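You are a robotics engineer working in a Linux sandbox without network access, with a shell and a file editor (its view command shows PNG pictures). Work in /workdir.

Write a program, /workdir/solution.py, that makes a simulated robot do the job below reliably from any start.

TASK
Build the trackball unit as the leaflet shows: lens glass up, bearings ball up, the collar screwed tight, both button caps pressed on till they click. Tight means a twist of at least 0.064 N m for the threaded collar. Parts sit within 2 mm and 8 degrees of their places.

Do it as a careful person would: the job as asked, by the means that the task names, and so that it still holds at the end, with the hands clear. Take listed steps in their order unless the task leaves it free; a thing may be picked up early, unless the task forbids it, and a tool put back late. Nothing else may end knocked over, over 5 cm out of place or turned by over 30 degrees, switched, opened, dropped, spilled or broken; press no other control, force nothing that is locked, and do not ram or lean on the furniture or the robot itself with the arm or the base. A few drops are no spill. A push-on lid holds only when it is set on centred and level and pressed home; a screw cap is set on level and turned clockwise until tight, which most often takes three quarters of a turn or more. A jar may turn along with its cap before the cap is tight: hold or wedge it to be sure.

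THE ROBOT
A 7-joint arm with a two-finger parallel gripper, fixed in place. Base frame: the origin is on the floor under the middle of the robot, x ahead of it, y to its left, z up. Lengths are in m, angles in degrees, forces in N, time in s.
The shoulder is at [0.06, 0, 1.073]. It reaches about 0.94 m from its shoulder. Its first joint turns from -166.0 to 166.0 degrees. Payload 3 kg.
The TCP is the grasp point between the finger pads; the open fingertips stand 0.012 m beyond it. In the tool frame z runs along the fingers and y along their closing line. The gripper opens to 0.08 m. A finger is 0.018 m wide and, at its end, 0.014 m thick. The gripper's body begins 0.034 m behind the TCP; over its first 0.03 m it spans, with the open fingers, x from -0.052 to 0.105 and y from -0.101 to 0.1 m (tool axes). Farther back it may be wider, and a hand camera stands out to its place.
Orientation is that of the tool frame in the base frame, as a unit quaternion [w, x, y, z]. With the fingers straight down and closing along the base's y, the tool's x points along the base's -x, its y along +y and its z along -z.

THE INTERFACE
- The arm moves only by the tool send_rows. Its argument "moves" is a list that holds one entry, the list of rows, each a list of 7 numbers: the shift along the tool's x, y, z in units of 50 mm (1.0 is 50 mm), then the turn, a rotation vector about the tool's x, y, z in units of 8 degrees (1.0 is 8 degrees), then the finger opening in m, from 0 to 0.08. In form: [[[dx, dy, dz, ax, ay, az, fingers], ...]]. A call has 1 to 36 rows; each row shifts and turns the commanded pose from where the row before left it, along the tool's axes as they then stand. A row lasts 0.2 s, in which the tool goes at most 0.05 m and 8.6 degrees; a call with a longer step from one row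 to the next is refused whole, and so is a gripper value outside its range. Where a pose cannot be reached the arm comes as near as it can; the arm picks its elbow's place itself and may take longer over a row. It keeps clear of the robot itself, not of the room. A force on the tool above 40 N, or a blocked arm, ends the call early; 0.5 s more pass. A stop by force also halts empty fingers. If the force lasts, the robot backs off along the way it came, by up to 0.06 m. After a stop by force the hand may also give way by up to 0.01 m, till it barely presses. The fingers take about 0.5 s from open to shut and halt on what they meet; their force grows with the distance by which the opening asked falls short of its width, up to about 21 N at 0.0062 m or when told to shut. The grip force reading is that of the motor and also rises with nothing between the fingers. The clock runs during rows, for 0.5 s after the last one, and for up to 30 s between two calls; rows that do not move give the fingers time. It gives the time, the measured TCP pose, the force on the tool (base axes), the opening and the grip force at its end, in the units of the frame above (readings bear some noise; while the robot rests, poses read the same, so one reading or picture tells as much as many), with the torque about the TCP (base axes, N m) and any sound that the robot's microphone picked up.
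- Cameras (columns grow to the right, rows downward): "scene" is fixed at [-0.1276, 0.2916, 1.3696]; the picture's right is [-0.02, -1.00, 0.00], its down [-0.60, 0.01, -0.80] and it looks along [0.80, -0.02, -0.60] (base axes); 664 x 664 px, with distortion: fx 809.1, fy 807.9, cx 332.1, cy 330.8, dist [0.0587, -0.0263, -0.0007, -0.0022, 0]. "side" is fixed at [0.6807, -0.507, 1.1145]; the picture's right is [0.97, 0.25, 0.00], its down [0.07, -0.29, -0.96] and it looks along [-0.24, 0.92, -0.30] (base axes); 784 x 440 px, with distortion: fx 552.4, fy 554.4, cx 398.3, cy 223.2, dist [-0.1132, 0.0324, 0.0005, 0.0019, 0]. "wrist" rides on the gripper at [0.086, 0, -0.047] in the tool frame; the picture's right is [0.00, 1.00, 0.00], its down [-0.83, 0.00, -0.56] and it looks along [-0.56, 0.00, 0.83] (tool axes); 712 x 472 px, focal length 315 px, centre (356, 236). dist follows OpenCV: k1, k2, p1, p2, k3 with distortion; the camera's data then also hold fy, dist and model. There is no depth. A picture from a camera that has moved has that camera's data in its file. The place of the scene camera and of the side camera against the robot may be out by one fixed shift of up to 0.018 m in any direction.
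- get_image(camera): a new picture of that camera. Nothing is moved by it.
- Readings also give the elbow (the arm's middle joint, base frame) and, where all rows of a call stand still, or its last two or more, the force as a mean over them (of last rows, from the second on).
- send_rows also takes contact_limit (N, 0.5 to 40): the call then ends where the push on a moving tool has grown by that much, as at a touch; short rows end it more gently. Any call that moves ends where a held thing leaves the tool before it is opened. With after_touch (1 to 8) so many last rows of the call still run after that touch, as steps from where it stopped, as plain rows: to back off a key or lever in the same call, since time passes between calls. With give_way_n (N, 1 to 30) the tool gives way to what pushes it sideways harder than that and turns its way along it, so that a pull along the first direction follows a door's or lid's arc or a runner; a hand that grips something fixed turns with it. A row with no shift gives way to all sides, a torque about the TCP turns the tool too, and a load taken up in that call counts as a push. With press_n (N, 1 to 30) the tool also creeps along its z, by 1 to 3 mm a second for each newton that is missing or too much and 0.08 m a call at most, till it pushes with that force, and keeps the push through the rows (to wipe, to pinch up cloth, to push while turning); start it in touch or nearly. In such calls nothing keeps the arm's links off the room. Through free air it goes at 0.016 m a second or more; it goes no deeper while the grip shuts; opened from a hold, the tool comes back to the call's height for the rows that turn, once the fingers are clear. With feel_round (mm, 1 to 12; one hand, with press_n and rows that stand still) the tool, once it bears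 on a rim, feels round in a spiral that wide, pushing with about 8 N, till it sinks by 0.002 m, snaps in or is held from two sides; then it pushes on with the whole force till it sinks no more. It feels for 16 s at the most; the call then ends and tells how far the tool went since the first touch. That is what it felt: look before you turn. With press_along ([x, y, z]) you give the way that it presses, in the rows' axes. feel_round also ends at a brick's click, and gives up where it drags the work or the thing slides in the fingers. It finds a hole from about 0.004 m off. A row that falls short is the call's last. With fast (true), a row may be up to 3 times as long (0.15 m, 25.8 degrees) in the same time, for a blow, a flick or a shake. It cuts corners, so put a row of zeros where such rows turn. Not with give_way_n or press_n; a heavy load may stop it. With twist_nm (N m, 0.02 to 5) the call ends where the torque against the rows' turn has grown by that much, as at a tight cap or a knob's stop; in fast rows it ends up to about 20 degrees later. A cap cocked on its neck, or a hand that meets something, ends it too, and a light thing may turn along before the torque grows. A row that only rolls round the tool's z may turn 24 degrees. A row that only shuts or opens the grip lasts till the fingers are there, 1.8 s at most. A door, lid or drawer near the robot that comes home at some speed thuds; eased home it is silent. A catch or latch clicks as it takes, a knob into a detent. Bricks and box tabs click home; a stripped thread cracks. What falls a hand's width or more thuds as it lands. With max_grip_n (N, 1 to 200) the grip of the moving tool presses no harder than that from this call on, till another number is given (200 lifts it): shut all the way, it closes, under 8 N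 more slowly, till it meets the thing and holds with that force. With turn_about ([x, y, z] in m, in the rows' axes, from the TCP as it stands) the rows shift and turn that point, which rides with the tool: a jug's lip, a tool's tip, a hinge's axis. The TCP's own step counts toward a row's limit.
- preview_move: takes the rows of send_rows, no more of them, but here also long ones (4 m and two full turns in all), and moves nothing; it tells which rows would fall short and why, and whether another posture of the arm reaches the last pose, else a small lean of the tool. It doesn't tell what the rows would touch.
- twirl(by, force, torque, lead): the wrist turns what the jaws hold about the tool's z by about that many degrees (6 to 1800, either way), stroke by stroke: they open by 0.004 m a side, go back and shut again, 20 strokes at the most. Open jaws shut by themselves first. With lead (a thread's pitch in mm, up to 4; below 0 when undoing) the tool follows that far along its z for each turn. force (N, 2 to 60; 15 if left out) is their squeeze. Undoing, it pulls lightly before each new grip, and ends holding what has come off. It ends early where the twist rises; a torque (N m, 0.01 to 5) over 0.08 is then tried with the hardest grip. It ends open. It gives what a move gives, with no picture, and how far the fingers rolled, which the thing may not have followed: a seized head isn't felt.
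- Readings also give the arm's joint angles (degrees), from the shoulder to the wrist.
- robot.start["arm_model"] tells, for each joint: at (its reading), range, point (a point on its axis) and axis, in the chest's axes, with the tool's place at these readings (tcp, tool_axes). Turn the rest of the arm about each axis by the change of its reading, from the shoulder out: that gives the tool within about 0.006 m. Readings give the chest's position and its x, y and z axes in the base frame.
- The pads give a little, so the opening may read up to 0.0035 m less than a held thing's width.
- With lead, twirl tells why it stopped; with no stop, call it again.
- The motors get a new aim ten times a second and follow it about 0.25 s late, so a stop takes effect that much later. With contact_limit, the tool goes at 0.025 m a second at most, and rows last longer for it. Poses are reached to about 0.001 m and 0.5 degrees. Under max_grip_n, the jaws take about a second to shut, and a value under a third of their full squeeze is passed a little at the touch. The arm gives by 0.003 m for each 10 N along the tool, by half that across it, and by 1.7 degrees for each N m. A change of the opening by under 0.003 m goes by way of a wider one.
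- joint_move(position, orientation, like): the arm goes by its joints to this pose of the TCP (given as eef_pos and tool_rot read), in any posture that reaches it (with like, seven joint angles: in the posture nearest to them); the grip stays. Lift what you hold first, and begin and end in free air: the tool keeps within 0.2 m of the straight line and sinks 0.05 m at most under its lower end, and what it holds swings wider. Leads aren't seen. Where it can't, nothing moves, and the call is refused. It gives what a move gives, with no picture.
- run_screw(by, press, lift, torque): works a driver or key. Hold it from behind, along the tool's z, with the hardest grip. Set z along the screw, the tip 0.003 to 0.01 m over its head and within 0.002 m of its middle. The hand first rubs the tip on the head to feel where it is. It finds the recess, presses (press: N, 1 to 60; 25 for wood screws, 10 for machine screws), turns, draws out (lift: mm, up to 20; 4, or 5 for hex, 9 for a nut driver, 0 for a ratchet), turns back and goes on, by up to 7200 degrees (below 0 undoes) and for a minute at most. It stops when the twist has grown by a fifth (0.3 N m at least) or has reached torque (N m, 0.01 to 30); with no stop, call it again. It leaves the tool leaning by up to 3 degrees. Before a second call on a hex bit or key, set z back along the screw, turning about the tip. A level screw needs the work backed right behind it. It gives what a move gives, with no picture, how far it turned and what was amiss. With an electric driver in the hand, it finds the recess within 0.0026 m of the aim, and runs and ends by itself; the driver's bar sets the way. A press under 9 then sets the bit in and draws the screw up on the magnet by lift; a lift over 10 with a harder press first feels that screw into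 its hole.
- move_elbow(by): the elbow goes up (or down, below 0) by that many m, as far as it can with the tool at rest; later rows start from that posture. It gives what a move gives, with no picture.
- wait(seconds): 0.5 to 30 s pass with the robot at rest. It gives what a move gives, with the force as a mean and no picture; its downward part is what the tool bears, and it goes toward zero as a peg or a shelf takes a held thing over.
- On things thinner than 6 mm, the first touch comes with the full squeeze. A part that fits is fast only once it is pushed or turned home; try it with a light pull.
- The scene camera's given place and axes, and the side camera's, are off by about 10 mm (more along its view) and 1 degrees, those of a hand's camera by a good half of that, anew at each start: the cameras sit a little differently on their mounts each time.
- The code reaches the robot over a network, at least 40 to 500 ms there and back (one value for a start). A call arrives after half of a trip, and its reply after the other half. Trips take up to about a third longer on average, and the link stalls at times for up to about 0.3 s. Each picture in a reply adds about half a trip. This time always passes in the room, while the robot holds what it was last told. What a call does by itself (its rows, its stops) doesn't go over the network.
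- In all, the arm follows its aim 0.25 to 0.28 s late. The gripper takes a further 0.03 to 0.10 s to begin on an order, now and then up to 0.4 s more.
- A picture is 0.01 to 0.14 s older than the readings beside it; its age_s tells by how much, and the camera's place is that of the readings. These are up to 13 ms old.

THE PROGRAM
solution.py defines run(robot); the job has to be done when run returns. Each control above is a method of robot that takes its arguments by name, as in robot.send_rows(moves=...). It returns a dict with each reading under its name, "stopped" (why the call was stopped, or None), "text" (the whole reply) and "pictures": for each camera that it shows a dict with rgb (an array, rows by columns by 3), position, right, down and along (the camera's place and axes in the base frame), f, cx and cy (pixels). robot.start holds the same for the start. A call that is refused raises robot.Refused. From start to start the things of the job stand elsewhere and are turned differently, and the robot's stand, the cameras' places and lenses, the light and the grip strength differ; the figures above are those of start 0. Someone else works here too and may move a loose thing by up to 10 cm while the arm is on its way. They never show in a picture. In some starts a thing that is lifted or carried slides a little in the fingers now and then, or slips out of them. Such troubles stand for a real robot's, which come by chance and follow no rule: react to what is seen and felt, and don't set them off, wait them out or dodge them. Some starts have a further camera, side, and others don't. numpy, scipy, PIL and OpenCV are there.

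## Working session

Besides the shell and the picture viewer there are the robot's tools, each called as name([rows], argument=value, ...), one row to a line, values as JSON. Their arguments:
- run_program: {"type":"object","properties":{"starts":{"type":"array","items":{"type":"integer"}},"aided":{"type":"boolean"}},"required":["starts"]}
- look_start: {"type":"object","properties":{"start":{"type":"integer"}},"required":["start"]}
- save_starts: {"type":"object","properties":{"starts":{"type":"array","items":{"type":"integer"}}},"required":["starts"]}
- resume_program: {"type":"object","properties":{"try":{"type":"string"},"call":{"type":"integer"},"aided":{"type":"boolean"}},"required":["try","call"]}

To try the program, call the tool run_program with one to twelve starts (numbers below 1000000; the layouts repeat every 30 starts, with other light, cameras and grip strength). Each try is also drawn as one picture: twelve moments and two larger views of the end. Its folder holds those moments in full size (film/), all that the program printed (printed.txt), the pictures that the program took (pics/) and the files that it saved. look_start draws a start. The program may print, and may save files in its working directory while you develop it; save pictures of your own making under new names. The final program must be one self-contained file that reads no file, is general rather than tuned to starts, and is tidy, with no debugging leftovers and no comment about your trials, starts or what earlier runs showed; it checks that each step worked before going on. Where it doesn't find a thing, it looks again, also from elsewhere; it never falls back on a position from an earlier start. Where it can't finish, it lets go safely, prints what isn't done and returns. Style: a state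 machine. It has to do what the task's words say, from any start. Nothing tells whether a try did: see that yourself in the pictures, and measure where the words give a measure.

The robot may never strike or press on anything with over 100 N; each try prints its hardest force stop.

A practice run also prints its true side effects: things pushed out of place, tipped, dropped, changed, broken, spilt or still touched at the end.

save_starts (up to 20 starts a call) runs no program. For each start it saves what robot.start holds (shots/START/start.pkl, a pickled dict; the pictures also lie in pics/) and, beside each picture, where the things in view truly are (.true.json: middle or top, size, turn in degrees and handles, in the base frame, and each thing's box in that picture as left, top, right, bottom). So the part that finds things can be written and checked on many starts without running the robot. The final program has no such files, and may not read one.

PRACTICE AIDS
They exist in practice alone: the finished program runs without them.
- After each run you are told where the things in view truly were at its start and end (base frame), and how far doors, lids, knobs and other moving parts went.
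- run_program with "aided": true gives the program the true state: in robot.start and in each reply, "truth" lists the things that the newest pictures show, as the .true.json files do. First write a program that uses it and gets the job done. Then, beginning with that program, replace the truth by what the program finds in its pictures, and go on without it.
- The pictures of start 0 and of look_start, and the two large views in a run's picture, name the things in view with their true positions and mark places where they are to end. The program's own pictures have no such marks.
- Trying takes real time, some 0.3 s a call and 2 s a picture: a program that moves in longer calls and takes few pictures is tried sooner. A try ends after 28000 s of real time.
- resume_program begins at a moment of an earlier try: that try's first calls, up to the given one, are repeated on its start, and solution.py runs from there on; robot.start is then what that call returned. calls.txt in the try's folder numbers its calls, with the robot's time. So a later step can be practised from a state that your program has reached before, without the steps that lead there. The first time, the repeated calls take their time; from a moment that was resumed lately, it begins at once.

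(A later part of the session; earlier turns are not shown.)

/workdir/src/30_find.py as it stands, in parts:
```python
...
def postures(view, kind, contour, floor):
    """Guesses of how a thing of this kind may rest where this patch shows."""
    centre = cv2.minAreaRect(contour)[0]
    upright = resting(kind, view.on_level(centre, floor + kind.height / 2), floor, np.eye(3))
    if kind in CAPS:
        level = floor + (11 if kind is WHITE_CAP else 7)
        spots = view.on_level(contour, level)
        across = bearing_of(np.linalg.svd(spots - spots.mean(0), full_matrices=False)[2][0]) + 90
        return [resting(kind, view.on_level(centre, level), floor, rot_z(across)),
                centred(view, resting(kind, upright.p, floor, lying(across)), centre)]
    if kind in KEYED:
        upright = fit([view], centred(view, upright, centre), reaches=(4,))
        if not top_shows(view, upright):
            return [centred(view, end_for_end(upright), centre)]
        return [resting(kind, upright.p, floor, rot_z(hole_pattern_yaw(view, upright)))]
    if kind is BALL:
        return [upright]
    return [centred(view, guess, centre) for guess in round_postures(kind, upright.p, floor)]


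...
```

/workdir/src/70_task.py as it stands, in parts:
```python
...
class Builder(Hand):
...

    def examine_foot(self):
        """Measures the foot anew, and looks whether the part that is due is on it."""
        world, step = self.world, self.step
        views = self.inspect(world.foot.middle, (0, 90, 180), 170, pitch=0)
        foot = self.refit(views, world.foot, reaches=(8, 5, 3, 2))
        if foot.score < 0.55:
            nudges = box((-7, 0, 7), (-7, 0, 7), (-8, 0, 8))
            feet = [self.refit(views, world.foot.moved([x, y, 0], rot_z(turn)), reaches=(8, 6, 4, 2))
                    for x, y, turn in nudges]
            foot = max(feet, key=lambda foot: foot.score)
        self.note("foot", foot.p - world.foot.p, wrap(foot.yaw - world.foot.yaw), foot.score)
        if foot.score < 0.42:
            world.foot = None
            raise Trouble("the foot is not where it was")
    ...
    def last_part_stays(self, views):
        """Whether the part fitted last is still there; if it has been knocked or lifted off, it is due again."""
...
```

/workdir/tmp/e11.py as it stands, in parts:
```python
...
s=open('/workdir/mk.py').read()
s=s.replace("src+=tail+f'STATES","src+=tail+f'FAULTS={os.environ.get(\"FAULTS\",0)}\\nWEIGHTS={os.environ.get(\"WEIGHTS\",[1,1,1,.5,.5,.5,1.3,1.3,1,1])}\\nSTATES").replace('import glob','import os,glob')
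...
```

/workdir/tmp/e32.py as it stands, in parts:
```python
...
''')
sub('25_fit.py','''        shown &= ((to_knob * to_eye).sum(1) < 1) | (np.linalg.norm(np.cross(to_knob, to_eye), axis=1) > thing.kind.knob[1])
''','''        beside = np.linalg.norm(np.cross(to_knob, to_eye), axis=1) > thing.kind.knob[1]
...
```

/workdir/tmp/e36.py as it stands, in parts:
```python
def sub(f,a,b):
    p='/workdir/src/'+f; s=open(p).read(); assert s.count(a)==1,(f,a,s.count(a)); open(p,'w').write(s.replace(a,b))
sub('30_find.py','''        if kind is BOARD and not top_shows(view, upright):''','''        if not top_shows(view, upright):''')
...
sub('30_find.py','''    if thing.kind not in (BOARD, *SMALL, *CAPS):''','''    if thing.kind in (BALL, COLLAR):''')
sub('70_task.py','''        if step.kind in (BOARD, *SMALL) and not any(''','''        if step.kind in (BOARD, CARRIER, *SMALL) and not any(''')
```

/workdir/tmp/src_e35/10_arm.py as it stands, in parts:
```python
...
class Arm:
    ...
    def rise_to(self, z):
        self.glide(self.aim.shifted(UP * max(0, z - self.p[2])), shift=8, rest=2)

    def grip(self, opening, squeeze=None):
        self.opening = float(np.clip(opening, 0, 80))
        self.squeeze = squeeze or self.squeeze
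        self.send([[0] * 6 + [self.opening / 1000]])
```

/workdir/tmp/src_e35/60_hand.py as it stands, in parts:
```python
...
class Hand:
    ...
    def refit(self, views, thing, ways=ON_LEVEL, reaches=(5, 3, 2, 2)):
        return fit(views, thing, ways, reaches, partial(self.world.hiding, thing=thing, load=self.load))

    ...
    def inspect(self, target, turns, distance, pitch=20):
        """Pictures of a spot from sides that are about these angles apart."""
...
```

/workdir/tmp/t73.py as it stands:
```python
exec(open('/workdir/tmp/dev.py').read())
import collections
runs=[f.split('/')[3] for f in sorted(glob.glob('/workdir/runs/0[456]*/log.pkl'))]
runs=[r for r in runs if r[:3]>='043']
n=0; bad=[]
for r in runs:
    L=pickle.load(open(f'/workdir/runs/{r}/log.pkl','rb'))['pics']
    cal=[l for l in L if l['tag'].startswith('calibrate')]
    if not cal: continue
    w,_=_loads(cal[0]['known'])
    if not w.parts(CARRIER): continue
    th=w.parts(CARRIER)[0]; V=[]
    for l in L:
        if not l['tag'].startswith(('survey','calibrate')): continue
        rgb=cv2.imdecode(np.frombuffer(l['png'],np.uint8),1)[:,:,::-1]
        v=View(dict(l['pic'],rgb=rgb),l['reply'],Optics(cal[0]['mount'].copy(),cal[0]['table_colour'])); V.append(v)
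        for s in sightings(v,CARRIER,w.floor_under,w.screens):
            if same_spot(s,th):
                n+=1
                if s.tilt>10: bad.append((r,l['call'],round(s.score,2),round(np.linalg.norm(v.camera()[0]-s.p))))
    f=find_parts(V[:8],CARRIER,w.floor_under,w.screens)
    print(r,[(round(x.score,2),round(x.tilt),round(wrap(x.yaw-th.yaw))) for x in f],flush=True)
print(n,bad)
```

```bash
cd /workdir && sed -i 's/^        if not top_shows(view, upright):/        if kind is BOARD and not top_shows(view, upright):/' src/30_find.py && sed 's/CARRIER/BOARD/g' tmp/t73.py > tmp/t74.py && (timeout 570 python3 tmp/t74.py 2>&1 | sed 's/np.float64//g' | tr '\n' ';' > tmp/t74.out & timeout 570 python3 tmp/t73.py 2>&1 | sed 's/np.float64//g' | tr '\n' ';'; wait; echo; echo; cat tmp/t74.out)
```

```text
043_start149 [((0.83), 0, 0)];043_start150 [((0.86), 0, 0)];043_start151 [((0.8), 0, 0)];043_start152 [((0.8), 0, 0)];043_start153 [((0.75), 0, 0)];043_start154 [((0.84), 0, 0)];043_start155 [((0.82), 0, 0)];043_start156 [((0.83), 0, 0)];043_start157 [((0.82), 0, 0)];043_start158 [((0.73), 0, 0)];043_start159 [((0.84), 0, 0)];043_start160 [((0.88), 0, 0)];051_start161 [((0.78), 0, 0)];051_start162 [((0.81), 0, 0)];051_start163 [((0.88), 0, 0)];051_start164 [((0.84), 0, 0)];051_start165 [((0.82), 0, 0)];051_start166 [((0.66), 0, 0)];051_start167 [((0.87), 0, 0)];051_start168 [((0.82), 0, 0)];051_start169 [((0.86), 0, 0)];051_start170 [((0.84), 0, 0)];051_start171 [((0.81), 0, 0)];051_start179 [((0.84), 0, 0)];055_start1010 [((0.79), 0, 0)];061_start180 [((0.8), 0, 0)];061_start181 [((0.85), 0, 0)];061_start182 [((0.84), 0, 0)];061_start183 [((0.82), 0, 0)];061_start184 [((0.73), 0, 0)];061_start186 [((0.86), 0, 0)];061_start187 [((0.82), 0, 0)];061_start188 [((0.79), 0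, 0)];061_start189 [((0.85), 0, 0)];062_start180 [((0.82), 0, 0)];062_start182 [((0.84), 0, 0)];062_start188 [((0.78), 0, 0)];062_start189 [((0.82), 0, 0)];176 [];

043_start149 [((0.92), 0, 0)];043_start150 [((0.88), 0, 0)];043_start151 [((0.95), 0, 0)];043_start152 [((0.93), 0, 0)];043_start153 [((0.91), 0, 0)];043_start154 [((0.9), 0, 0)];043_start155 [((0.88), 0, 0)];043_start156 [((0.94), 0, 0)];043_start157 [((0.92), 0, 0)];043_start158 [((0.9), 0, 0)];043_start159 [((0.91), 0, 0)];043_start160 [((0.94), 0, 0)];051_start161 [((0.86), 0, 0)];051_start162 [((0.87), 0, 0)];051_start163 [((0.89), 0, 0)];051_start164 [((0.93), 0, 0)];051_start165 [((0.93), 0, 0)];051_start166 [((0.86), 0, 0)];051_start167 [((0.91), 0, 0)];051_start168 [((0.96), 0, 0)];051_start169 [((0.94), 0, 0)];051_start170 [((0.95), 0, 0)];051_start171 [((0.9), 0, 0)];051_start179 [((0.9), 0, 0)];055_start1010 [((0.91), 0, 0)];061_start180 [((0.85), 0, 0)];061_start181 [((0.91), 0, 0)];061_start182 [((0.95), 0, 0)];061_start183 [((0.86), 0, 0)];061_start184 [((0.94), 0, 0)];061_start185 [((0.96), 0, 0)];061_start186 [((0.91), 0, 0)];061_start187 [((0.89), 0, 0)];061_start188 [((0.93), 0, 0)];061_start189 [((0.93), 0, 0)];062_start180 [((0.91), 0, 0)];062_start182 [((0.93), 0, 0)];062_start188 [((0.94), 0, 0)];062_start189 [((0.9), 0, 0)];214 [('043_start150', 13, (0.25), 276), ('043_start151', 25, (0.29), 311), ('043_start158', 25, (0.25), 321), ('043_start159', 9, (0.22), 323), ('043_start159', 21, (0.27), 309), ('051_start163', 21, (0.22), 242), ('061_start183', 25, (0.24), 248), ('061_start185', 13, (0.32), 257)];
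```

```bash
cd /workdir && cp -r src tmp/src_e36 && FAULTS=2 WEIGHTS='[1.5,2,1,.4,.4,.4,1,1,1,1]' python3 mk.py
```

```text
116735
```

run_program(starts=[211,195,202,190,191,192,193,194,196,197], aided=true)

```text
start 211: the program ran to its end; ended at 1168 s after 529 calls; force stops 0; side effects: none; picture: runs/067_start211/film.png
truly, at the start (base frame, m): weighted foot middle [0.627, 0.56, 0.757], turned 61.0 degrees; blue sensor board middle [0.403, 0.687, 0.755], turned -2.0 degrees; bearing carrier middle [0.575, 0.409, 0.747], turned -53.0 degrees; lens barrel middle [0.476, 0.734, 0.746], turned -33.0 degrees; ball bearing unit middle [0.518, 0.501, 0.748], turned 59.0 degrees; ball bearing unit middle [0.554, 0.461, 0.748], turned 5.0 degrees; ball bearing unit middle [0.447, 0.627, 0.752], turned -34.0 degrees; red ball middle [0.67, 0.337, 0.757], turned 104.0 degrees; threaded collar middle [0.782, 0.444, 0.766], turned -171.0 degrees; button cap middle [0.741, 0.299, 0.746], turned 70.0 degrees; button cap middle [0.656, 0.42, 0.746], turned 165.0 degrees
truly, at the end (base frame, m): weighted foot middle [0.584, 0.535, 0.757], turned 84.0 degrees; blue sensor board middle [0.584, 0.535, 0.766], turned 85.0 degrees; bearing carrier middle [0.584, 0.535, 0.772], turned 85.0 degrees; lens barrel middle [0.584, 0.535, 0.775], turned 3.0 degrees; ball bearing unit middle [0.57, 0.537, 0.782], turned 64.0 degrees; ball bearing unit middle [0.589, 0.523, 0.782], turned 30.0 degrees; ball bearing unit middle [0.591, 0.546, 0.782], turned -28.0 degrees; red ball middle [0.584, 0.535, 0.802], turned 103.0 degrees; threaded collar middle [0.584, 0.535, 0.782], turned 142.0 degrees; button cap middle [0.579, 0.488, 0.763], turned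 84.0 degrees; button cap middle [0.588, 0.582, 0.763], turned 85.0 degrees; small parts tray middle [0.429, 0.646, 0.746], turned -22.0 degrees; leaflet middle [0.78, 0.681, 0.873], turned -45.0 degrees
insert: DROP at row 18
pick: the carrier is not where it was
insert: DROP at row 17
The trackball unit is built.

start 195: the program ran to its end; ended at 769 s after 390 calls; force stops 0; side effects: none; picture: runs/067_start195/film.png
truly, at the start (base frame, m): weighted foot middle [0.575, 0.423, 0.757], turned 123.0 degrees; blue sensor board middle [0.455, 0.66, 0.755], turned -27.0 degrees; bearing carrier middle [0.6, 0.219, 0.747], turned 125.0 degrees; lens barrel middle [0.531, 0.288, 0.747], turned -12.0 degrees; ball bearing unit middle [0.644, 0.275, 0.748], turned 40.0 degrees; ball bearing unit middle [0.687, 0.433, 0.748], turned -75.0 degrees; ball bearing unit middle [0.538, 0.526, 0.745], turned -136.0 degrees; red ball middle [0.497, 0.356, 0.757], turned -174.0 degrees; threaded collar middle [0.736, 0.257, 0.766], turned -149.0 degrees; button cap middle [0.773, 0.193, 0.746], turned 85.0 degrees; button cap middle [0.701, 0.369, 0.746], turned 26.0 degrees
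truly, at the end (base frame, m): weighted foot middle [0.574, 0.423, 0.757], turned 123.0 degrees; blue sensor board middle [0.574, 0.423, 0.766], turned 123.0 degrees; bearing carrier middle [0.575, 0.422, 0.772], turned 121.0 degrees; lens barrel middle [0.574, 0.422, 0.775], turned -11.0 degrees; ball bearing unit middle [0.563, 0.415, 0.782], turned 55.0 degrees; ball bearing unit middle [0.586, 0.416, 0.782], turned -102.0 degrees; ball bearing unit middle [0.574, 0.436, 0.782], turned -111.0 degrees; red ball middle [0.575, 0.422, 0.802], turned -170.0 degrees; threaded collar middle [0.574, 0.423, 0.782], turned -146.0 degrees; button cap middle [0.6, 0.384, 0.763], turned 123.0 degrees; button cap middle [0.549, 0.462, 0.763], turned 123.0 degrees; leaflet middle [0.792, 0.586, 0.873], turned -46.0 degrees; small parts tray middle [0.462, 0.612, 0.746], turned -47.0 degrees
insert: DROP at row 13
insert: DROP at row 10
The trackball unit is built.

start 202: the program ran to its end; ended at 1161 s after 487 calls; force stops 0; side effects: none; picture: runs/067_start202/film.png
truly, at the start (base frame, m): weighted foot middle [0.429, 0.411, 0.757], turned 149.0 degrees; blue sensor board middle [0.308, 0.617, 0.755], turned -23.0 degrees; bearing carrier middle [0.476, 0.262, 0.747], turned 43.0 degrees; lens barrel middle [0.196, 0.654, 0.747], turned 1.0 degrees; ball bearing unit middle [0.354, 0.707, 0.748], turned -15.0 degrees; ball bearing unit middle [0.278, 0.447, 0.748], turned 171.0 degrees; ball bearing unit middle [0.225, 0.632, 0.745], turned 29.0 degrees; red ball middle [0.396, 0.577, 0.761], turned -74.0 degrees; threaded collar middle [0.641, 0.091, 0.766], turned 179.0 degrees; button cap middle [0.735, 0.22, 0.746], turned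 155.0 degrees; button cap middle [0.551, 0.294, 0.746], turned 25.0 degrees; small parts tray middle [0.318, 0.569, 0.746], turned -43.0 degrees; leaflet middle [0.62, 0.605, 0.873], turned -45.0 degrees
truly, at the end (base frame, m): weighted foot middle [0.429, 0.411, 0.757], turned 149.0 degrees; blue sensor board middle [0.429, 0.411, 0.766], turned 149.0 degrees; bearing carrier middle [0.428, 0.411, 0.772], turned 149.0 degrees; lens barrel middle [0.429, 0.411, 0.775], turned -167.0 degrees; ball bearing unit middle [0.422, 0.399, 0.782], turned -3.0 degrees; ball bearing unit middle [0.442, 0.411, 0.782], turned 169.0 degrees; red ball middle [0.429, 0.411, 0.802], turned -70.0 degrees; threaded collar middle [0.429, 0.411, 0.782], turned -177.0 degrees; button cap middle [0.469, 0.387, 0.763], turned 149.0 degrees; button cap middle [0.388, 0.435, 0.763], turned -31.0 degrees; leaflet middle [0.62, 0.605, 0.873], turned -45.0 degrees; small parts tray middle [0.318, 0.569, 0.746], turned -43.0 degrees
insert: DROP at row 10
insert: DROP at row 28
pick: stopped in row 13: the held thing left the tool; the commanded pose is now the measured one
The trackball unit is built.

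start 190: the program ran to its end; ended at 1179 s after 471 calls; force stops 0; side effects: tb ball on the floor; picture: runs/067_start190/film.png
truly, at the start (base frame, m): weighted foot middle [0.466, 0.51, 0.757], turned -108.0 degrees; blue sensor board middle [0.362, 0.711, 0.755], turned -22.0 degrees; bearing carrier middle [0.457, 0.341, 0.747], turned 53.0 degrees; lens barrel middle [0.317, 0.522, 0.747], turned 101.0 degrees; ball bearing unit middle [0.436, 0.696, 0.752], turned 29.0 degrees; ball bearing unit middle [0.439, 0.4, 0.748], turned -97.0 degrees; ball bearing unit middle [0.262, 0.581, 0.748], turned -62.0 degrees; red ball middle [0.366, 0.443, 0.757], turned -142.0 degrees; threaded collar middle [0.619, 0.354, 0.766], turned -104.0 degrees; button cap middle [0.521, 0.377, 0.746], turned -46.0 degrees; button cap middle [0.563, 0.439, 0.746], turned 61.0 degrees
truly, at the end (base frame, m): weighted foot middle [0.466, 0.51, 0.757], turned -108.0 degrees; blue sensor board middle [0.466, 0.51, 0.766], turned -109.0 degrees; bearing carrier middle [0.466, 0.51, 0.772], turned -108.0 degrees; lens barrel middle [0.466, 0.51, 0.775], turned 98.0 degrees; ball bearing unit middle [0.456, 0.502, 0.782], turned 50.0 degrees; ball bearing unit middle [0.478, 0.506, 0.782], turned -58.0 degrees; ball bearing unit middle [0.463, 0.523, 0.782], turned -61.0 degrees; red ball middle [-1.145, -0.1, 0.017], turned -20.0 degrees; threaded collar middle [0.182, 0.022, 0.072], turned 84.0 degrees; button cap middle [0.521, 0.377, 0.746], turned -46.0 degrees; button cap middle [0.563, 0.439, 0.746], turned 61.0 degrees
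insert: DROP at row 14
insert: DROP at row 19
search: the collar is not to be found
search: the collar is not to be found
search: the collar is not to be found
Not fitted: collar, orange cap, white cap

start 191: the program ran to its end; ended at 1024 s after 457 calls; force stops 0; side effects: none; picture: runs/067_start191/film.png
truly, at the start (base frame, m): weighted foot middle [0.518, 0.523, 0.757], turned -98.0 degrees; blue sensor board middle [0.353, 0.689, 0.755], turned -27.0 degrees; bearing carrier middle [0.693, 0.368, 0.747], turned 59.0 degrees; lens barrel middle [0.458, 0.633, 0.751], turned 122.0 degrees; ball bearing unit middle [0.482, 0.67, 0.748], turned -110.0 degrees; ball bearing unit middle [0.637, 0.404, 0.748], turned -73.0 degrees; ball bearing unit middle [0.258, 0.531, 0.748], turned -58.0 degrees; red ball middle [0.388, 0.469, 0.757], turned -112.0 degrees; threaded collar middle [0.655, 0.278, 0.766], turned -126.0 degrees; button cap middle [0.614, 0.148, 0.746], turned 56.0 degrees; button cap middle [0.384, 0.382, 0.746], turned -2.0 degrees
truly, at the end (base frame, m): weighted foot middle [0.518, 0.523, 0.757], turned -98.0 degrees; blue sensor board middle [0.518, 0.523, 0.766], turned -99.0 degrees; bearing carrier middle [0.518, 0.523, 0.772], turned -99.0 degrees; lens barrel middle [0.518, 0.523, 0.775], turned 112.0 degrees; ball bearing unit middle [0.513, 0.535, 0.782], turned -10.0 degrees; red ball middle [0.517, 0.523, 0.802], turned -110.0 degrees; threaded collar middle [0.518, 0.523, 0.782], turned -124.0 degrees; button cap middle [0.524, 0.569, 0.763], turned 82.0 degrees; button cap middle [0.511, 0.476, 0.763], turned 82.0 degrees; leaflet middle [0.674, 0.646, 0.873], turned -45.0 degrees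; small parts tray middle [0.36, 0.641, 0.746], turned -47.0 degrees
insert: DROP at row 11
insert: DROP at row 8
insert: stopped in row 20: the held thing left the tool; the commanded pose is now the measured one
The trackball unit is built.

start 192: the program ran to its end; ended at 923 s after 416 calls; force stops 0; side effects: none; picture: runs/067_start192/film.png
truly, at the start (base frame, m): weighted foot middle [0.638, 0.488, 0.757], turned 108.0 degrees; blue sensor board middle [0.408, 0.711, 0.755], turned -25.0 degrees; bearing carrier middle [0.768, 0.211, 0.747], turned -37.0 degrees; lens barrel middle [0.332, 0.506, 0.747], turned 104.0 degrees; ball bearing unit middle [0.458, 0.376, 0.748], turned -5.0 degrees; ball bearing unit middle [0.54, 0.456, 0.748], turned -131.0 degrees; ball bearing unit middle [0.47, 0.633, 0.752], turned 93.0 degrees; red ball middle [0.537, 0.315, 0.757], turned 164.0 degrees; threaded collar middle [0.691, 0.263, 0.766], turned 1.0 degrees; button cap middle [0.766, 0.387, 0.746], turned -15.0 degrees; button cap middle [0.56, 0.406, 0.746], turned 6.0 degrees
truly, at the end (base frame, m): weighted foot middle [0.627, 0.478, 0.757], turned 109.0 degrees; blue sensor board middle [0.627, 0.478, 0.766], turned 110.0 degrees; bearing carrier middle [0.627, 0.478, 0.772], turned 108.0 degrees; lens barrel middle [0.627, 0.478, 0.775], turned 118.0 degrees; ball bearing unit middle [0.637, 0.469, 0.782], turned -16.0 degrees; ball bearing unit middle [0.614, 0.474, 0.782], turned -130.0 degrees; ball bearing unit middle [0.63, 0.491, 0.782], turned 93.0 degrees; red ball middle [0.627, 0.478, 0.802], turned 167.0 degrees; threaded collar middle [0.627, 0.478, 0.782], turned 4.0 degrees; button cap middle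 [0.642, 0.434, 0.763], turned -72.0 degrees; button cap middle [0.612, 0.523, 0.763], turned -72.0 degrees; leaflet middle [0.745, 0.646, 0.873], turned -45.0 degrees; small parts tray middle [0.416, 0.663, 0.746], turned -45.0 degrees
insert: stopped in row 17: the held thing left the tool; the commanded pose is now the measured one
insert: DROP at row 4
insert: DROP at row 19
pick: stopped in row 10: the held thing left the tool; the commanded pose is now the measured one
The trackball unit is built.

start 193: the program ran to its end; ended at 925 s after 395 calls; force stops 0; side effects: none; picture: runs/067_start193/film.png
truly, at the start (base frame, m): weighted foot middle [0.335, 0.53, 0.757], turned -44.0 degrees; blue sensor board middle [0.444, 0.66, 0.755], turned -28.0 degrees; bearing carrier middle [0.526, 0.398, 0.747], turned -109.0 degrees; lens barrel middle [0.571, 0.535, 0.747], turned -22.0 degrees; ball bearing unit middle [0.494, 0.728, 0.748], turned 6.0 degrees; ball bearing unit middle [0.333, 0.653, 0.748], turned 57.0 degrees; ball bearing unit middle [0.547, 0.488, 0.748], turned 78.0 degrees; red ball middle [0.627, 0.408, 0.757], turned -100.0 degrees; threaded collar middle [0.742, 0.161, 0.766], turned -4.0 degrees; button cap middle [0.602, 0.554, 0.746], turned 48.0 degrees; button cap middle [0.726, 0.409, 0.746], turned -95.0 degrees; small parts tray middle [0.45, 0.612, 0.746], turned -48.0 degrees
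truly, at the end (base frame, m): weighted foot middle [0.335, 0.53, 0.757], turned -44.0 degrees; blue sensor board middle [0.336, 0.53, 0.766], turned -43.0 degrees; bearing carrier middle [0.335, 0.529, 0.772], turned -43.0 degrees; lens barrel middle [0.335, 0.529, 0.775], turned -19.0 degrees; ball bearing unit middle [0.339, 0.517, 0.782], turned -42.0 degrees; ball bearing unit middle [0.345, 0.539, 0.782], turned 131.0 degrees; ball bearing unit middle [0.322, 0.532, 0.782], turned 70.0 degrees; red ball middle [0.335, 0.529, 0.802], turned -99.0 degrees; threaded collar middle [0.335, 0.53, 0.782], turned -3.0 degrees; button cap middle [0.301, 0.562, 0.763], turned 136.0 degrees; button cap middle [0.369, 0.497, 0.763], turned -44.0 degrees; small parts tray middle [0.45, 0.612, 0.746], turned -48.0 degrees; leaflet middle [0.745, 0.646, 0.873], turned -45.0 degrees
insert: DROP at row 7
insert: DROP at row 11
The trackball unit is built.

start 194: the program ran to its end; ended at 1039 s after 494 calls; force stops 0; side effects: none; picture: runs/067_start194/film.png
truly, at the start (base frame, m): weighted foot middle [0.842, -0.176, 0.757], turned 167.0 degrees; blue sensor board middle [0.842, 0.134, 0.755], turned -60.0 degrees; bearing carrier middle [0.7, -0.095, 0.747], turned 77.0 degrees; lens barrel middle [0.635, -0.113, 0.747], turned -149.0 degrees; ball bearing unit middle [0.669, -0.22, 0.748], turned -20.0 degrees; ball bearing unit middle [0.765, -0.059, 0.748], turned 64.0 degrees; ball bearing unit middle [0.876, -0.094, 0.748], turned 4.0 degrees; red ball middle [0.679, -0.005, 0.757], turned 12.0 degrees; threaded collar middle [0.725, -0.263, 0.766], turned 11.0 degrees; button cap middle [0.825, -0.329, 0.746], turned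 -110.0 degrees; button cap middle [0.828, -0.058, 0.746], turned -64.0 degrees
truly, at the end (base frame, m): weighted foot middle [0.788, -0.167, 0.757], turned 151.0 degrees; blue sensor board middle [0.788, -0.166, 0.766], turned 151.0 degrees; bearing carrier middle [0.788, -0.166, 0.772], turned 151.0 degrees; lens barrel middle [0.788, -0.166, 0.775], turned -152.0 degrees; ball bearing unit middle [0.801, -0.166, 0.782], turned -10.0 degrees; ball bearing unit middle [0.781, -0.178, 0.782], turned 68.0 degrees; ball bearing unit middle [0.781, -0.155, 0.782], turned -40.0 degrees; red ball middle [0.788, -0.166, 0.802], turned 8.0 degrees; threaded collar middle [0.788, -0.167, 0.782], turned -4.0 degrees; button cap middle [0.829, -0.189, 0.763], turned 151.0 degrees; button cap middle [0.747, -0.144, 0.763], turned -30.0 degrees; leaflet middle [1.029, -0.129, 0.873], turned -90.0 degrees; small parts tray middle [0.822, 0.089, 0.746], turned -80.0 degrees
insert: DROP at row 15
insert: DROP at row 12
pick: the white cap is not where it was
The trackball unit is built.

start 196: the program ran to its end; ended at 1139 s after 515 calls; force stops 0; side effects: none; picture: runs/067_start196/film.png
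truly, at the start (base frame, m): weighted foot middle [0.568, 0.519, 0.757], turned -148.0 degrees; blue sensor board middle [0.351, 0.723, 0.755], turned -22.0 degrees; bearing carrier middle [0.823, 0.421, 0.747], turned -90.0 degrees; lens barrel middle [0.302, 0.594, 0.747], turned -153.0 degrees; ball bearing unit middle [0.446, 0.469, 0.748], turned 123.0 degrees; ball bearing unit middle [0.548, 0.361, 0.748], turned -137.0 degrees; ball bearing unit middle [0.464, 0.588, 0.748], turned -173.0 degrees; red ball middle [0.323, 0.816, 0.757], turned -114.0 degrees; threaded collar middle [0.578, 0.313, 0.766], turned -125.0 degrees; button cap middle [0.714, 0.311, 0.746], turned -164.0 degrees; button cap middle [0.386, 0.452, 0.746], turned 62.0 degrees
truly, at the end (base frame, m): weighted foot middle [0.566, 0.519, 0.757], turned -148.0 degrees; blue sensor board middle [0.565, 0.519, 0.766], turned -148.0 degrees; bearing carrier middle [0.565, 0.519, 0.772], turned -148.0 degrees; lens barrel middle [0.565, 0.519, 0.775], turned -155.0 degrees; ball bearing unit middle [0.572, 0.531, 0.782], turned 125.0 degrees; ball bearing unit middle [0.552, 0.518, 0.782], turned -75.0 degrees; ball bearing unit middle [0.572, 0.508, 0.782], turned -173.0 degrees; red ball middle [0.565, 0.519, 0.802], turned 153.0 degrees; threaded collar middle [0.566, 0.519, 0.782], turned -128.0 degrees; button cap middle [0.606, 0.544, 0.763], turned -148.0 degrees; button cap middle [0.526, 0.493, 0.763], turned 32.0 degrees; leaflet middle [0.647, 0.724, 0.873], turned -48.0 degrees; small parts tray middle [0.361, 0.675, 0.746], turned -42.0 degrees
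solution.py:671: RuntimeWarning: divide by zero encountered in divide
  clarity = slope / (ndimage.gaussian_filter1d(profile.mean(2), 4, axis=1) + 0.03)
solution.py:674: RuntimeWarning: invalid value encountered in multiply
  merit = peaks * np.sqrt(np.maximum(clarity, 0) * np.maximum(slope, 0)) * np.exp(-0.8 * (steps / reach) ** 2)
insert: DROP at row 24
insert: DROP at row 24
pick: the fingers did not get the lens
The trackball unit is built.

start 197: the program ran to its end; ended at 710 s after 371 calls; force stops 0; side effects: none; picture: runs/067_start197/film.png
truly, at the start (base frame, m): weighted foot middle [0.621, 0.404, 0.757], turned 151.0 degrees; blue sensor board middle [0.358, 0.58, 0.755], turned -24.0 degrees; bearing carrier middle [0.473, 0.346, 0.747], turned -30.0 degrees; lens barrel middle [0.342, 0.412, 0.747], turned 104.0 degrees; ball bearing unit middle [0.44, 0.438, 0.748], turned -116.0 degrees; ball bearing unit middle [0.531, 0.385, 0.748], turned 67.0 degrees; ball bearing unit middle [0.524, 0.526, 0.748], turned -87.0 degrees; red ball middle [0.324, 0.505, 0.761], turned -33.0 degrees; threaded collar middle [0.739, 0.207, 0.766], turned -137.0 degrees; button cap middle [0.801, 0.301, 0.746], turned -99.0 degrees; button cap middle [0.75, 0.362, 0.746], turned -109.0 degrees; small parts tray middle [0.367, 0.532, 0.746], turned -44.0 degrees
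truly, at the end (base frame, m): weighted foot middle [0.62, 0.404, 0.757], turned 150.0 degrees; blue sensor board middle [0.621, 0.404, 0.766], turned 150.0 degrees; bearing carrier middle [0.621, 0.404, 0.772], turned 150.0 degrees; lens barrel middle [0.621, 0.404, 0.775], turned 93.0 degrees; ball bearing unit middle [0.614, 0.415, 0.782], turned -127.0 degrees; ball bearing unit middle [0.614, 0.392, 0.782], turned 91.0 degrees; ball bearing unit middle [0.634, 0.404, 0.782], turned -84.0 degrees; red ball middle [0.621, 0.404, 0.802], turned -41.0 degrees; threaded collar middle [0.62, 0.404, 0.782], turned -137.0 degrees; button cap middle [0.661, 0.38, 0.763], turned -30.0 degrees; button cap middle [0.58, 0.427, 0.763], turned 150.0 degrees; leaflet middle [0.745, 0.575, 0.873], turned -45.0 degrees; small parts tray middle [0.367, 0.532, 0.746], turned -44.0 degrees
insert: DROP at row 9
insert: DROP at row 8
The trackball unit is built.
```

```bash
cd /workdir; for r in 211 195 202 190 191 192 193 194 196 197; do echo "== $r"; grep 'TROUBLE' runs/067_start$r/dev.log | cut -c1-150; done; cat tmp/drops.py | head -30
```

```text
== 211
70 insert:board0 TROUBLE DROP at row 18
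131 pick:carrier1 TROUBLE the carrier is not where it was
250 insert:lens2 TROUBLE DROP at row 17
== 195
112 insert:bearing3 TROUBLE DROP at row 13
333 insert:orange cap8 TROUBLE DROP at row 10
== 202
69 insert:carrier1 TROUBLE DROP at row 10
122 insert:lens2 TROUBLE DROP at row 28
149 pick:lens2 TROUBLE stopped in row 13: the held thing left the tool; the commanded pose is now the measured one
== 190
62 insert:carrier1 TROUBLE DROP at row 14
259 insert:collar7 TROUBLE DROP at row 19
329 search:collar7 TROUBLE the collar is not to be found
406 search:collar7 TROUBLE the collar is not to be found
469 search:collar7 TROUBLE the collar is not to be found
== 191
86 insert:lens2 TROUBLE DROP at row 11
173 insert:bearing4 TROUBLE DROP at row 8
403 insert:white cap9 TROUBLE stopped in row 20: the held thing left the tool; the commanded pose is now the measured one
== 192
54 insert:board0 TROUBLE stopped in row 17: the held thing left the tool; the commanded pose is now the measured one
102 insert:carrier1 TROUBLE DROP at row 4
204 insert:bearing4 TROUBLE DROP at row 19
364 pick:white cap9 TROUBLE stopped in row 10: the held thing left the tool; the commanded pose is now the measured one
== 193
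40 insert:board0 TROUBLE DROP at row 7
90 insert:carrier1 TROUBLE DROP at row 11
== 194
78 insert:carrier1 TROUBLE DROP at row 15
370 insert:orange cap8 TROUBLE DROP at row 12
439 pick:white cap9 TROUBLE the white cap is not where it was
== 196
38 insert:board0 TROUBLE DROP at row 24
167 insert:lens2 TROUBLE DROP at row 24
239 pick:lens2 TROUBLE the fingers did not get the lens
== 197
110 insert:bearing3 TROUBLE DROP at row 9
227 insert:ball6 TROUBLE DROP at row 8
# drops.py RUN: what became of each dropped part
exec(open('/workdir/tmp/dev.py').read())
import re
NM={'board':'board','carrier':'carrier','lens':'lens','bearing':'ball bearing','ball':'red ball','collar':'collar','orange cap':'cap','white cap':'cap'}
AB={'find_part':'f','pick':'p','insert':'i','release':'r','next_step':'OK','recover':'R','put_aside':'a','examine_foot':'x','search':'s','place_foot':'','tighten':'t','press_home':'h','give_up':'GIVEUP','finish':'','find_work':'W','survey':'','calibrate':'','nudge':'n','reseat':'e','clear_way':'c'}
for d in sorted(glob.glob(f'/workdir/runs/{sys.argv[1]}*')):
    log=open(d+'/dev.log').read().split('\n'); L=pickle.load(open(d+'/log.pkl','rb'))['pics']
    steps={}
    for l in log:
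        m=re.match(r'(\d+) (\w+):([a-z ]+)(\d+) (.*)',l)
        if not m: continue
        c,st,kind,k,rest=m.groups(); e=steps.setdefault(int(k),dict(kind=kind,seq='',c0=int(c),tr=[],drop=[])); e['c1']=int(c)
        if rest.startswith('>>'): e['seq']+=AB.get(st,'?')
        if rest.startswith('TROUBLE'):
            if 'DROP' in rest or 'left' in rest: e['drop'].append(int(c)); e['seq']+='[D]' if 'DROP' in rest else '[slip]'
            else: e['seq']+='!'; e['tr'].append(c+' '+re.sub(r'the |stopped in row \d+: ','',rest[8:])[:30])
    print(d[14:],log[-2].split()[0],'DONE' if 'built' in open(d+'/printed.txt').read() else 'FAILED')
    for k,e in steps.items():
        if e['seq'].lstrip('W') in ('fpirOK','fpitrOK','','pxfpirOK','xfpirOK','fpfpirOK'): continue
        where=''
        for c in e['drop'][:2]:
            for l in L:
                if l['call']>c and l['truth']:
                    w=_loads(l['known'])[0]
                    if not w.foot: continue
                    known=[t.middle for t in w.loose+w.mounted if NM[t.kind.name]==NM[e['kind']]]
                    T=[t for t in l['truth'] if NM[e['kind']] in t['name'] and all(flat(np.array(t['centre'])*1000-p)>4 for p in known)]
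                    if T: where+=f" @{c} {w.foot.local(np.array(T[0]['centre'])*1000).round().astype(int).tolist()} tilt {T[0]['tilt']}"; break
        print('   ',e['kind']+str(k),f"{e['c0']}+{e['c1']-e['c0']}",e['seq'][:70],where,'|'.join(e['tr'][:4]))
```

View /workdir/runs/067_start190/film.png

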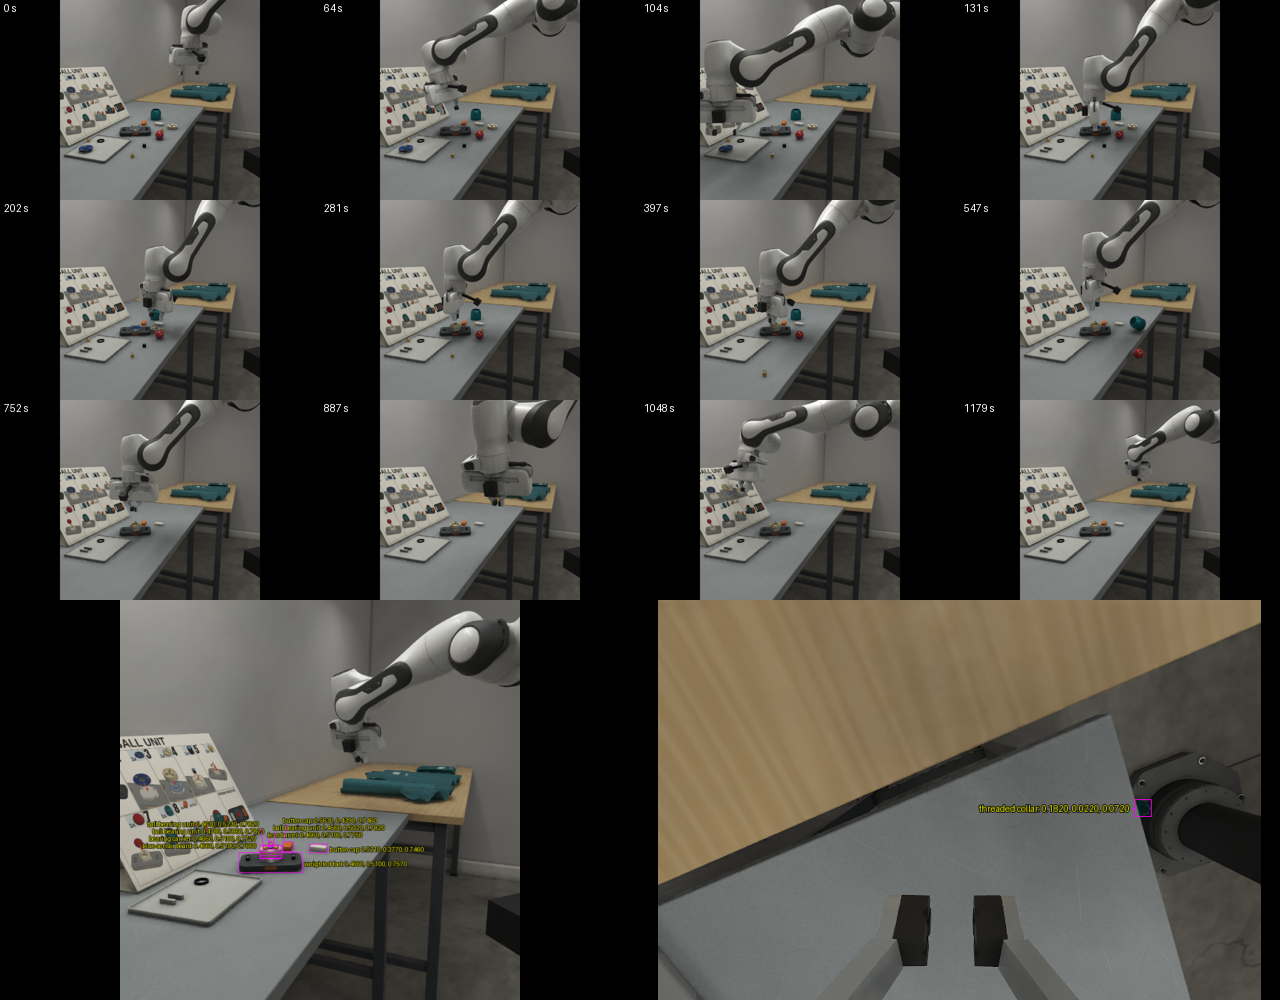

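```bash
cd /workdir && python3 - <<'E'
def sub(f,a,b):
    p='/workdir/src/'+f; s=open(p).read(); assert s.count(a)==1,(f,a,s.count(a)); open(p,'w').write(s.replace(a,b))
sub('25_fit.py','''(ndimage.gaussian_filter1d(profile.mean(2), 4, axis=1) + 0.03)''','''(ndimage.gaussian_filter1d(profile.mean(2).clip(0), 4, axis=1) + 0.03)''')
E
cat src/20_view.py; python3 tmp/drops.py 067 2>&1 | cut -c1-220
```

```text
# ---------------------------------------------------------------- the hand camera

CAMERA_PLACE = np.array([85.8, 0.0, -47.2])
CAMERA_AXES = rot_y(-34.234) @ rot_z(90)
MOUNT_SPREAD = np.array([6, 6, 8, 0.7, 0.7, 0.7])


@dataclass
class Optics:
    """What all pictures of the hand camera share."""
    mount: np.ndarray = field(default_factory=lambda: np.zeros(6))  # error of its seat: shift, turn
    table_colour: np.ndarray = field(default_factory=lambda: np.full(3, 128.0))


class View:
    """A picture of the hand camera, with the readings of the resting arm."""

    def __init__(self, picture, reply, optics):
        self.rgb = np.ascontiguousarray(picture["rgb"])
        self.focal = picture["f"]
        self.centre = np.array([picture["cx"], picture["cy"]])
        self.given_place = 1000 * np.asarray(picture["position"], float)
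        self.given_axes = Rotation.from_matrix(
            np.array([picture["right"], picture["down"], picture["along"]]).T).as_matrix()
        self.tcp, self.tool_axes = tool_place(reply), tool_axes(reply)
        self.opening = 1000 * reply["grip_width"]
        self.optics = optics
        self.masks = {}

    def in_tool_frame(self):
        """The same picture, for things that ride with the tool."""
        view = copy(self)
        view.given_place = (self.given_place - self.tcp) @ self.tool_axes
        view.given_axes = self.tool_axes.T @ self.given_axes
        view.tcp, view.tool_axes = np.zeros(3), np.eye(3)
        return view

    @cached_property
    def tone(self):
        """The picture with the table's colour scaled to 1."""
        return (self.rgb / self.optics.table_colour).astype(np.float32)

    @cached_property
    def linear(self):
        return self.tone ** 2.2

    @cached_property
    def colours(self):
        """Brightness, and how much redder and bluer than the table each pixel is."""
        red, green, blue = cv2.split(cv2.GaussianBlur(self.tone, (0, 0), 0.7) + 0.02)
        return green, np.log(red / green), np.log(blue / green)

    def mask_of(self, kind):
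        if kind not in self.masks:
            self.masks[kind] = kind.colour(*self.colours)
        return self.masks[kind]

    def camera(self, mount=None):
        mount = self.optics.mount if mount is None else mount
        turn = cv2.Rodrigues(np.radians(mount[3:]))[0]
        return self.given_place + self.given_axes @ mount[:3], self.given_axes @ turn

    def project(self, points, mount=None):
        place, axes = self.camera(mount)
        local = (points - place) @ axes
        return local[..., :2] / np.maximum(local[..., 2:], 1.0) * self.focal + self.centre

    def rays(self, pixels, mount=None):
        place, axes = self.camera(mount)
        local = (np.asarray(pixels, float) - self.centre) / self.focal
        rays = np.concatenate([local, np.ones_like(local[..., :1])], -1) @ axes.T
        return place, rays / np.linalg.norm(rays, axis=-1, keepdims=True)

    def on_level(self, pixels, z):
        place, rays = self.rays(pixels)
        return place + rays * ((z - place[2]) / np.minimum(rays[..., 2:], -0.02))

    def cover(self, bodies, grow=0):
        """Mask of the pixels that these convex bodies cover."""
        mask = np.zeros(self.rgb.shape[:2], np.uint8)
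        place, axes = self.camera()
        for points in bodies:
            points = points[(points - place) @ axes[:, 2] > 5]
            if len(points) > 2:
                hull = cv2.convexHull(np.clip(self.project(points), -4000, 4000).astype(np.float32))
                cv2.fillConvexPoly(mask, np.round(hull * 8).astype(np.int32), 1, shift=3)
        if grow:
            mask = cv2.dilate(mask, np.ones((2 * grow + 1, 2 * grow + 1), np.uint8))
        return mask > 0

    def open_pixels(self, bodies=()):
        """Mask of the pixels that neither the fingers nor these bodies (a list, or a function of the view) hide."""
        fingers = [part @ self.tool_axes.T + self.tcp for part in finger_bodies(self.opening)]
        mask = ~self.cover([*fingers, *(bodies(self) if callable(bodies) else bodies)], grow=2)
        mask[:2] = mask[-2:] = mask[:, :2] = mask[:, -2:] = False
        return mask


def sample(image, pixels, smooth=cv2.INTER_LINEAR):
    """The image at these pixel positions; zero outside it."""
    grid = pixels.reshape(len(pixels), -1, 2).astype(np.float32)
    values = cv2.remap(image.astype(np.float32, copy=False), grid[..., 0], grid[..., 1], smooth)
    return values.reshape(pixels.shape[:-1] + image.shape[2:])


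def matched_features(views):
    """Pixel pairs that show the same spot: (first view, second view, pixels, pixels)."""
    sift = cv2.SIFT_create(1500, contrastThreshold=0.02, enable_precise_upscale=True)
    found = []
    for view in views:
        grey = cv2.cvtColor(view.rgb, cv2.COLOR_RGB2GRAY)
        points, codes = sift.detectAndCompute(grey, None)
        found.append((np.array([point.pt for point in points]), codes))
    pairs = []
    for i, j in itertools.combinations(range(len(views)), 2):
        if min(len(found[i][0]), len(found[j][0])) < 2:
            continue
        best = [(a.queryIdx, a.trainIdx) for a, b in cv2.BFMatcher().knnMatch(found[i][1], found[j][1], k=2)
                if a.distance < 0.75 * b.distance]
        if best:
            first, second = np.array(best).T
            pairs.append((views[i], views[j], found[i][0][first], found[j][0][second]))
    return pairs


def triangulate(pairs, mount):
    """The points where the paired rays meet, their miss in pixels, and which of them can be real."""
    points, misses, real = [], [], []
    for first, second, pixels_a, pixels_b in pairs:
        (from_a, a), (from_b, b) = first.rays(pixels_a, mount), second.rays(pixels_b, mount)
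        normal = np.cross(a, b)
        square = np.maximum((normal ** 2).sum(1), 1e-9)
        along_a = (np.cross(from_b - from_a, b) * normal).sum(1) / square
        along_b = (np.cross(from_b - from_a, a) * normal).sum(1) / square
        points.append((from_a + a * along_a[:, None] + from_b + b * along_b[:, None]) / 2)
        gap = normal @ (from_b - from_a) / np.sqrt(square)
        misses.append(gap * first.focal / np.hypot(along_a, along_b))
        real.append((square > 0.01) & (np.minimum(along_a, along_b) > 140) & (np.maximum(along_a, along_b) < 900))
    return np.vstack(points), np.concatenate(misses), np.concatenate(real)


def calibrate_on_features(views, mount):
    """Sets mount so that the views agree; returns the spots of the scene that they agree on."""
    pairs = matched_features(views)
    if not pairs:
        return np.zeros((0, 3))
    for tolerance in (25, 8, 3, 1.5):
        _, miss, real = triangulate(pairs, mount)
        used = real & (abs(miss) < tolerance)

        def residuals(trial):
            return np.r_[triangulate(pairs, trial)[1][used], 0.4 * trial / MOUNT_SPREAD]

        mount[:] = least_squares(residuals, mount, loss="cauchy", f_scale=tolerance / 4).x
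    points, miss, real = triangulate(pairs, mount)
    return points[real & (abs(miss) < 1)]


067_start190 471 FAILED
    carrier1 50+47 fpi[D]RxfpirOK  @62 [86, 12, 7] tilt 0 
    collar7 248+223 fpi[D]Rxs!Rxs!Rxs!GIVEUP  @259 [552, -120, -668] tilt 0 329 collar is not to be found|406 collar is not to be found|469 collar is not to be found
067_start191 457 DONE
    lens2 74+63 fpi[D]RxfpfpirOK  @86 [-27, -20, 22] tilt 0 
    bearing4 160+94 fpi[D]RxfpfpfpirOK  @173 [73, 86, 4] tilt 90 
    white cap9 391+65 fpi[slip]RxsxfpirxOK  @403 [263, 118, 5] tilt 0 
067_start192 416 DONE
    board0 0+90 Wxfpi[slip]RxfpirOK  @54 [144, 67, 2] tilt 0 
    carrier1 90+56 fpi[D]RxsxfpirOK  @102 [-298, -50, 7] tilt 0 
    bearing4 192+22 fpi[D]RxOK  @204 [-12, -6, 42] tilt 0 
    orange cap8 324+28 fpirxOK  
    white cap9 352+63 fp[slip]RxfpfpirOK  @364 [-128, -102, 6] tilt 0 
067_start193 395 DONE
    board0 0+78 Wfpi[D]RxfpirOK  @40 [-7, 114, 5] tilt 0 
    carrier1 78+46 fpi[D]RxfpirOK  @90 [122, 33, 6] tilt 0 
    white cap9 365+29 fpirxOK  
067_start194 494 DONE
    carrier1 66+78 fpi[D]RxfpxfpirOK  @78 [5, -5, 36] tilt 13 
    orange cap8 358+73 fpi[D]RxffpxfpirOK  @370 [41, -16, 27] tilt 19 
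    white cap9 431+62 fp!RxfpfpirxOK  439 white cap is not where it was
067_start195 390 DONE
    bearing3 100+44 fpi[D]RxfpirOK  @112 [-46, 16, 24] tilt 0 
    bearing5 166+62 fpfpfpirOK  
    orange cap8 321+45 fpi[D]RxfpirOK  @333 [-77, -60, 6] tilt 0 
067_start196 515 DONE
    board0 0+112 Wfpi[D]RxfpxfpirOK  @38 [4, -14, 26] tilt 0 
    lens2 155+91 fpi[D]Rxffsxffsxfp!RxOK  @167 [0, 1, 36] tilt 0 239 fingers did not get lens
    white cap9 484+30 fpirxOK  
067_start197 371 DONE
    bearing3 98+50 fpi[D]RxfpirOK  @110 [21, 29, 24] tilt 0 
    bearing4 148+32 ffpirOK  
    ball6 215+45 fpi[D]RxfpirOK  @227 [244, 48, 21] tilt 50 
067_start202 487 DONE
    carrier1 57+53 fpi[D]RxfpirOK  @69 [-66, 60, 7] tilt 0 
    lens2 110+126 fpi[D]Rxfp[slip]RxfpfpfpirOK  @122 [0, 0, 42] tilt 56 @149 [-139, 56, 6] tilt 90 
067_start211 529 DONE
    board0 0+123 Wxxfpi[D]RxfpfpirOK  @70 [14, 54, 11] tilt 25 
    carrier1 123+53 fp!RxsxfpirOK  131 carrier is not where it was
    lens2 176+107 fpffpfpfpi[D]RxfpirOK  @250 [29, 31, 23] tilt 0 
    collar7 392+83 fpfpitrOK  
    orange cap8 475+30 fpirxOK  
```

```bash
cd /workdir && cat > tmp/e37.py <<'E'
def sub(f,a,b):
    p='/workdir/src/'+f; s=open(p).read(); assert s.count(a)==1,(f,a,s.count(a)); open(p,'w').write(s.replace(a,b))
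sub('70_task.py','''        views = self.inspect(world.foot.middle, (0, 90, 180), 170, pitch=0)
        foot = self.refit(views, world.foot, reaches=(8, 5, 3, 2))
''','''        views = self.foot_views = self.inspect(world.foot.middle, (0, 90, 180), 170, pitch=0)
        foot = self.refit(views, world.foot, reaches=(8, 5, 3, 2))
''')
E
grep -n "def give_up" -A 16 src/70_task.py; grep -n "def run" -A 12 src/70_task.py | head -16
```

```text
456:    def give_up(self):
457-        """Puts down what the hand holds, lifts it clear, and tells what is not done."""
458-        with suppress(Trouble, self.robot.Refused):
459-            if self.holding and self.load.kind is not FOOT:
460-                self.arm.aim_here()
461-                self.put_aside()
462-        with suppress(Trouble, self.robot.Refused):
463-            self.arm.aim_here()
464-            self.arm.grip(self.arm.width + 8)
465-            self.arm.rise_to(self.world.table + 160)
466-        print("Not fitted:", ", ".join(step.kind.name for step in STEPS[len(self.world.fitted):]))
467-
468-
469-def run(robot):
470-    builder = Builder(robot)
471-    builder.run(builder.find_work)
42:    def run(self, state):
43-        while state and self.setbacks <= PATIENCE:
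44-            try:
45-                state = state()
46-            except Exception as trouble:   # a refused call or a failed computation is a setback like any other
47-                print(f"{state.__name__}: {trouble}")
48-                self.setbacks += 1
49-                state = self.recover
50-        if state:
51-            self.give_up()
52-
53-    # -------- getting to know the table
54-
--
469:def run(robot):
470-    builder = Builder(robot)
```

```bash
cd /workdir && cat > tmp/e37.py <<'E'
def sub(f,a,b):
    p='/workdir/src/'+f; s=open(p).read(); assert s.count(a)==1,(f,a,s.count(a)); open(p,'w').write(s.replace(a,b))
sub('70_task.py','''    def examine_foot(self):
''','''    def look_at_foot(self):
        return self.inspect(self.world.foot.middle, (0, 90, 180), 170, pitch=0)

    def examine_foot(self):
''')
sub('70_task.py','''        views = self.inspect(world.foot.middle, (0, 90, 180), 170, pitch=0)
        foot = self.refit(views, world.foot, reaches=(8, 5, 3, 2))
''','''        views = self.look_at_foot()
        foot = self.refit(views, world.foot, reaches=(8, 5, 3, 2))
''')
sub('70_task.py','''            self.arm.grip(self.arm.width + 8)
            self.arm.rise_to(self.world.table + 160)
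        print("Not''','''            self.arm.grip(self.arm.width + 8)
            self.arm.rise_to(self.world.table + 160)
        with suppress(Trouble, self.robot.Refused):
            if self.world.foot and self.world.fitted:
                self.last_part_stays(self.look_at_foot())
                self.arm.rise_to(self.world.table + 160)
        print("Not''')
E
python3 tmp/e37.py && cp -r src tmp/src_e37 && grep -n 'give_up\|search:collar7 >>' runs/067_start190/dev.log && python3 mk.py 067_start190 469 give_up
```

```text
207:267 search:collar7 >> t=564.5 real=546 cpu=78
218:336 search:collar7 >> t=761.9 real=702 cpu=94
229:413 search:collar7 >> t=1016.8 real=878 cpu=110
231:469 give_up:collar7 >> t=1175.8 real=990 cpu=122
232:471 give_up:collar7 END real=991
1716763
```

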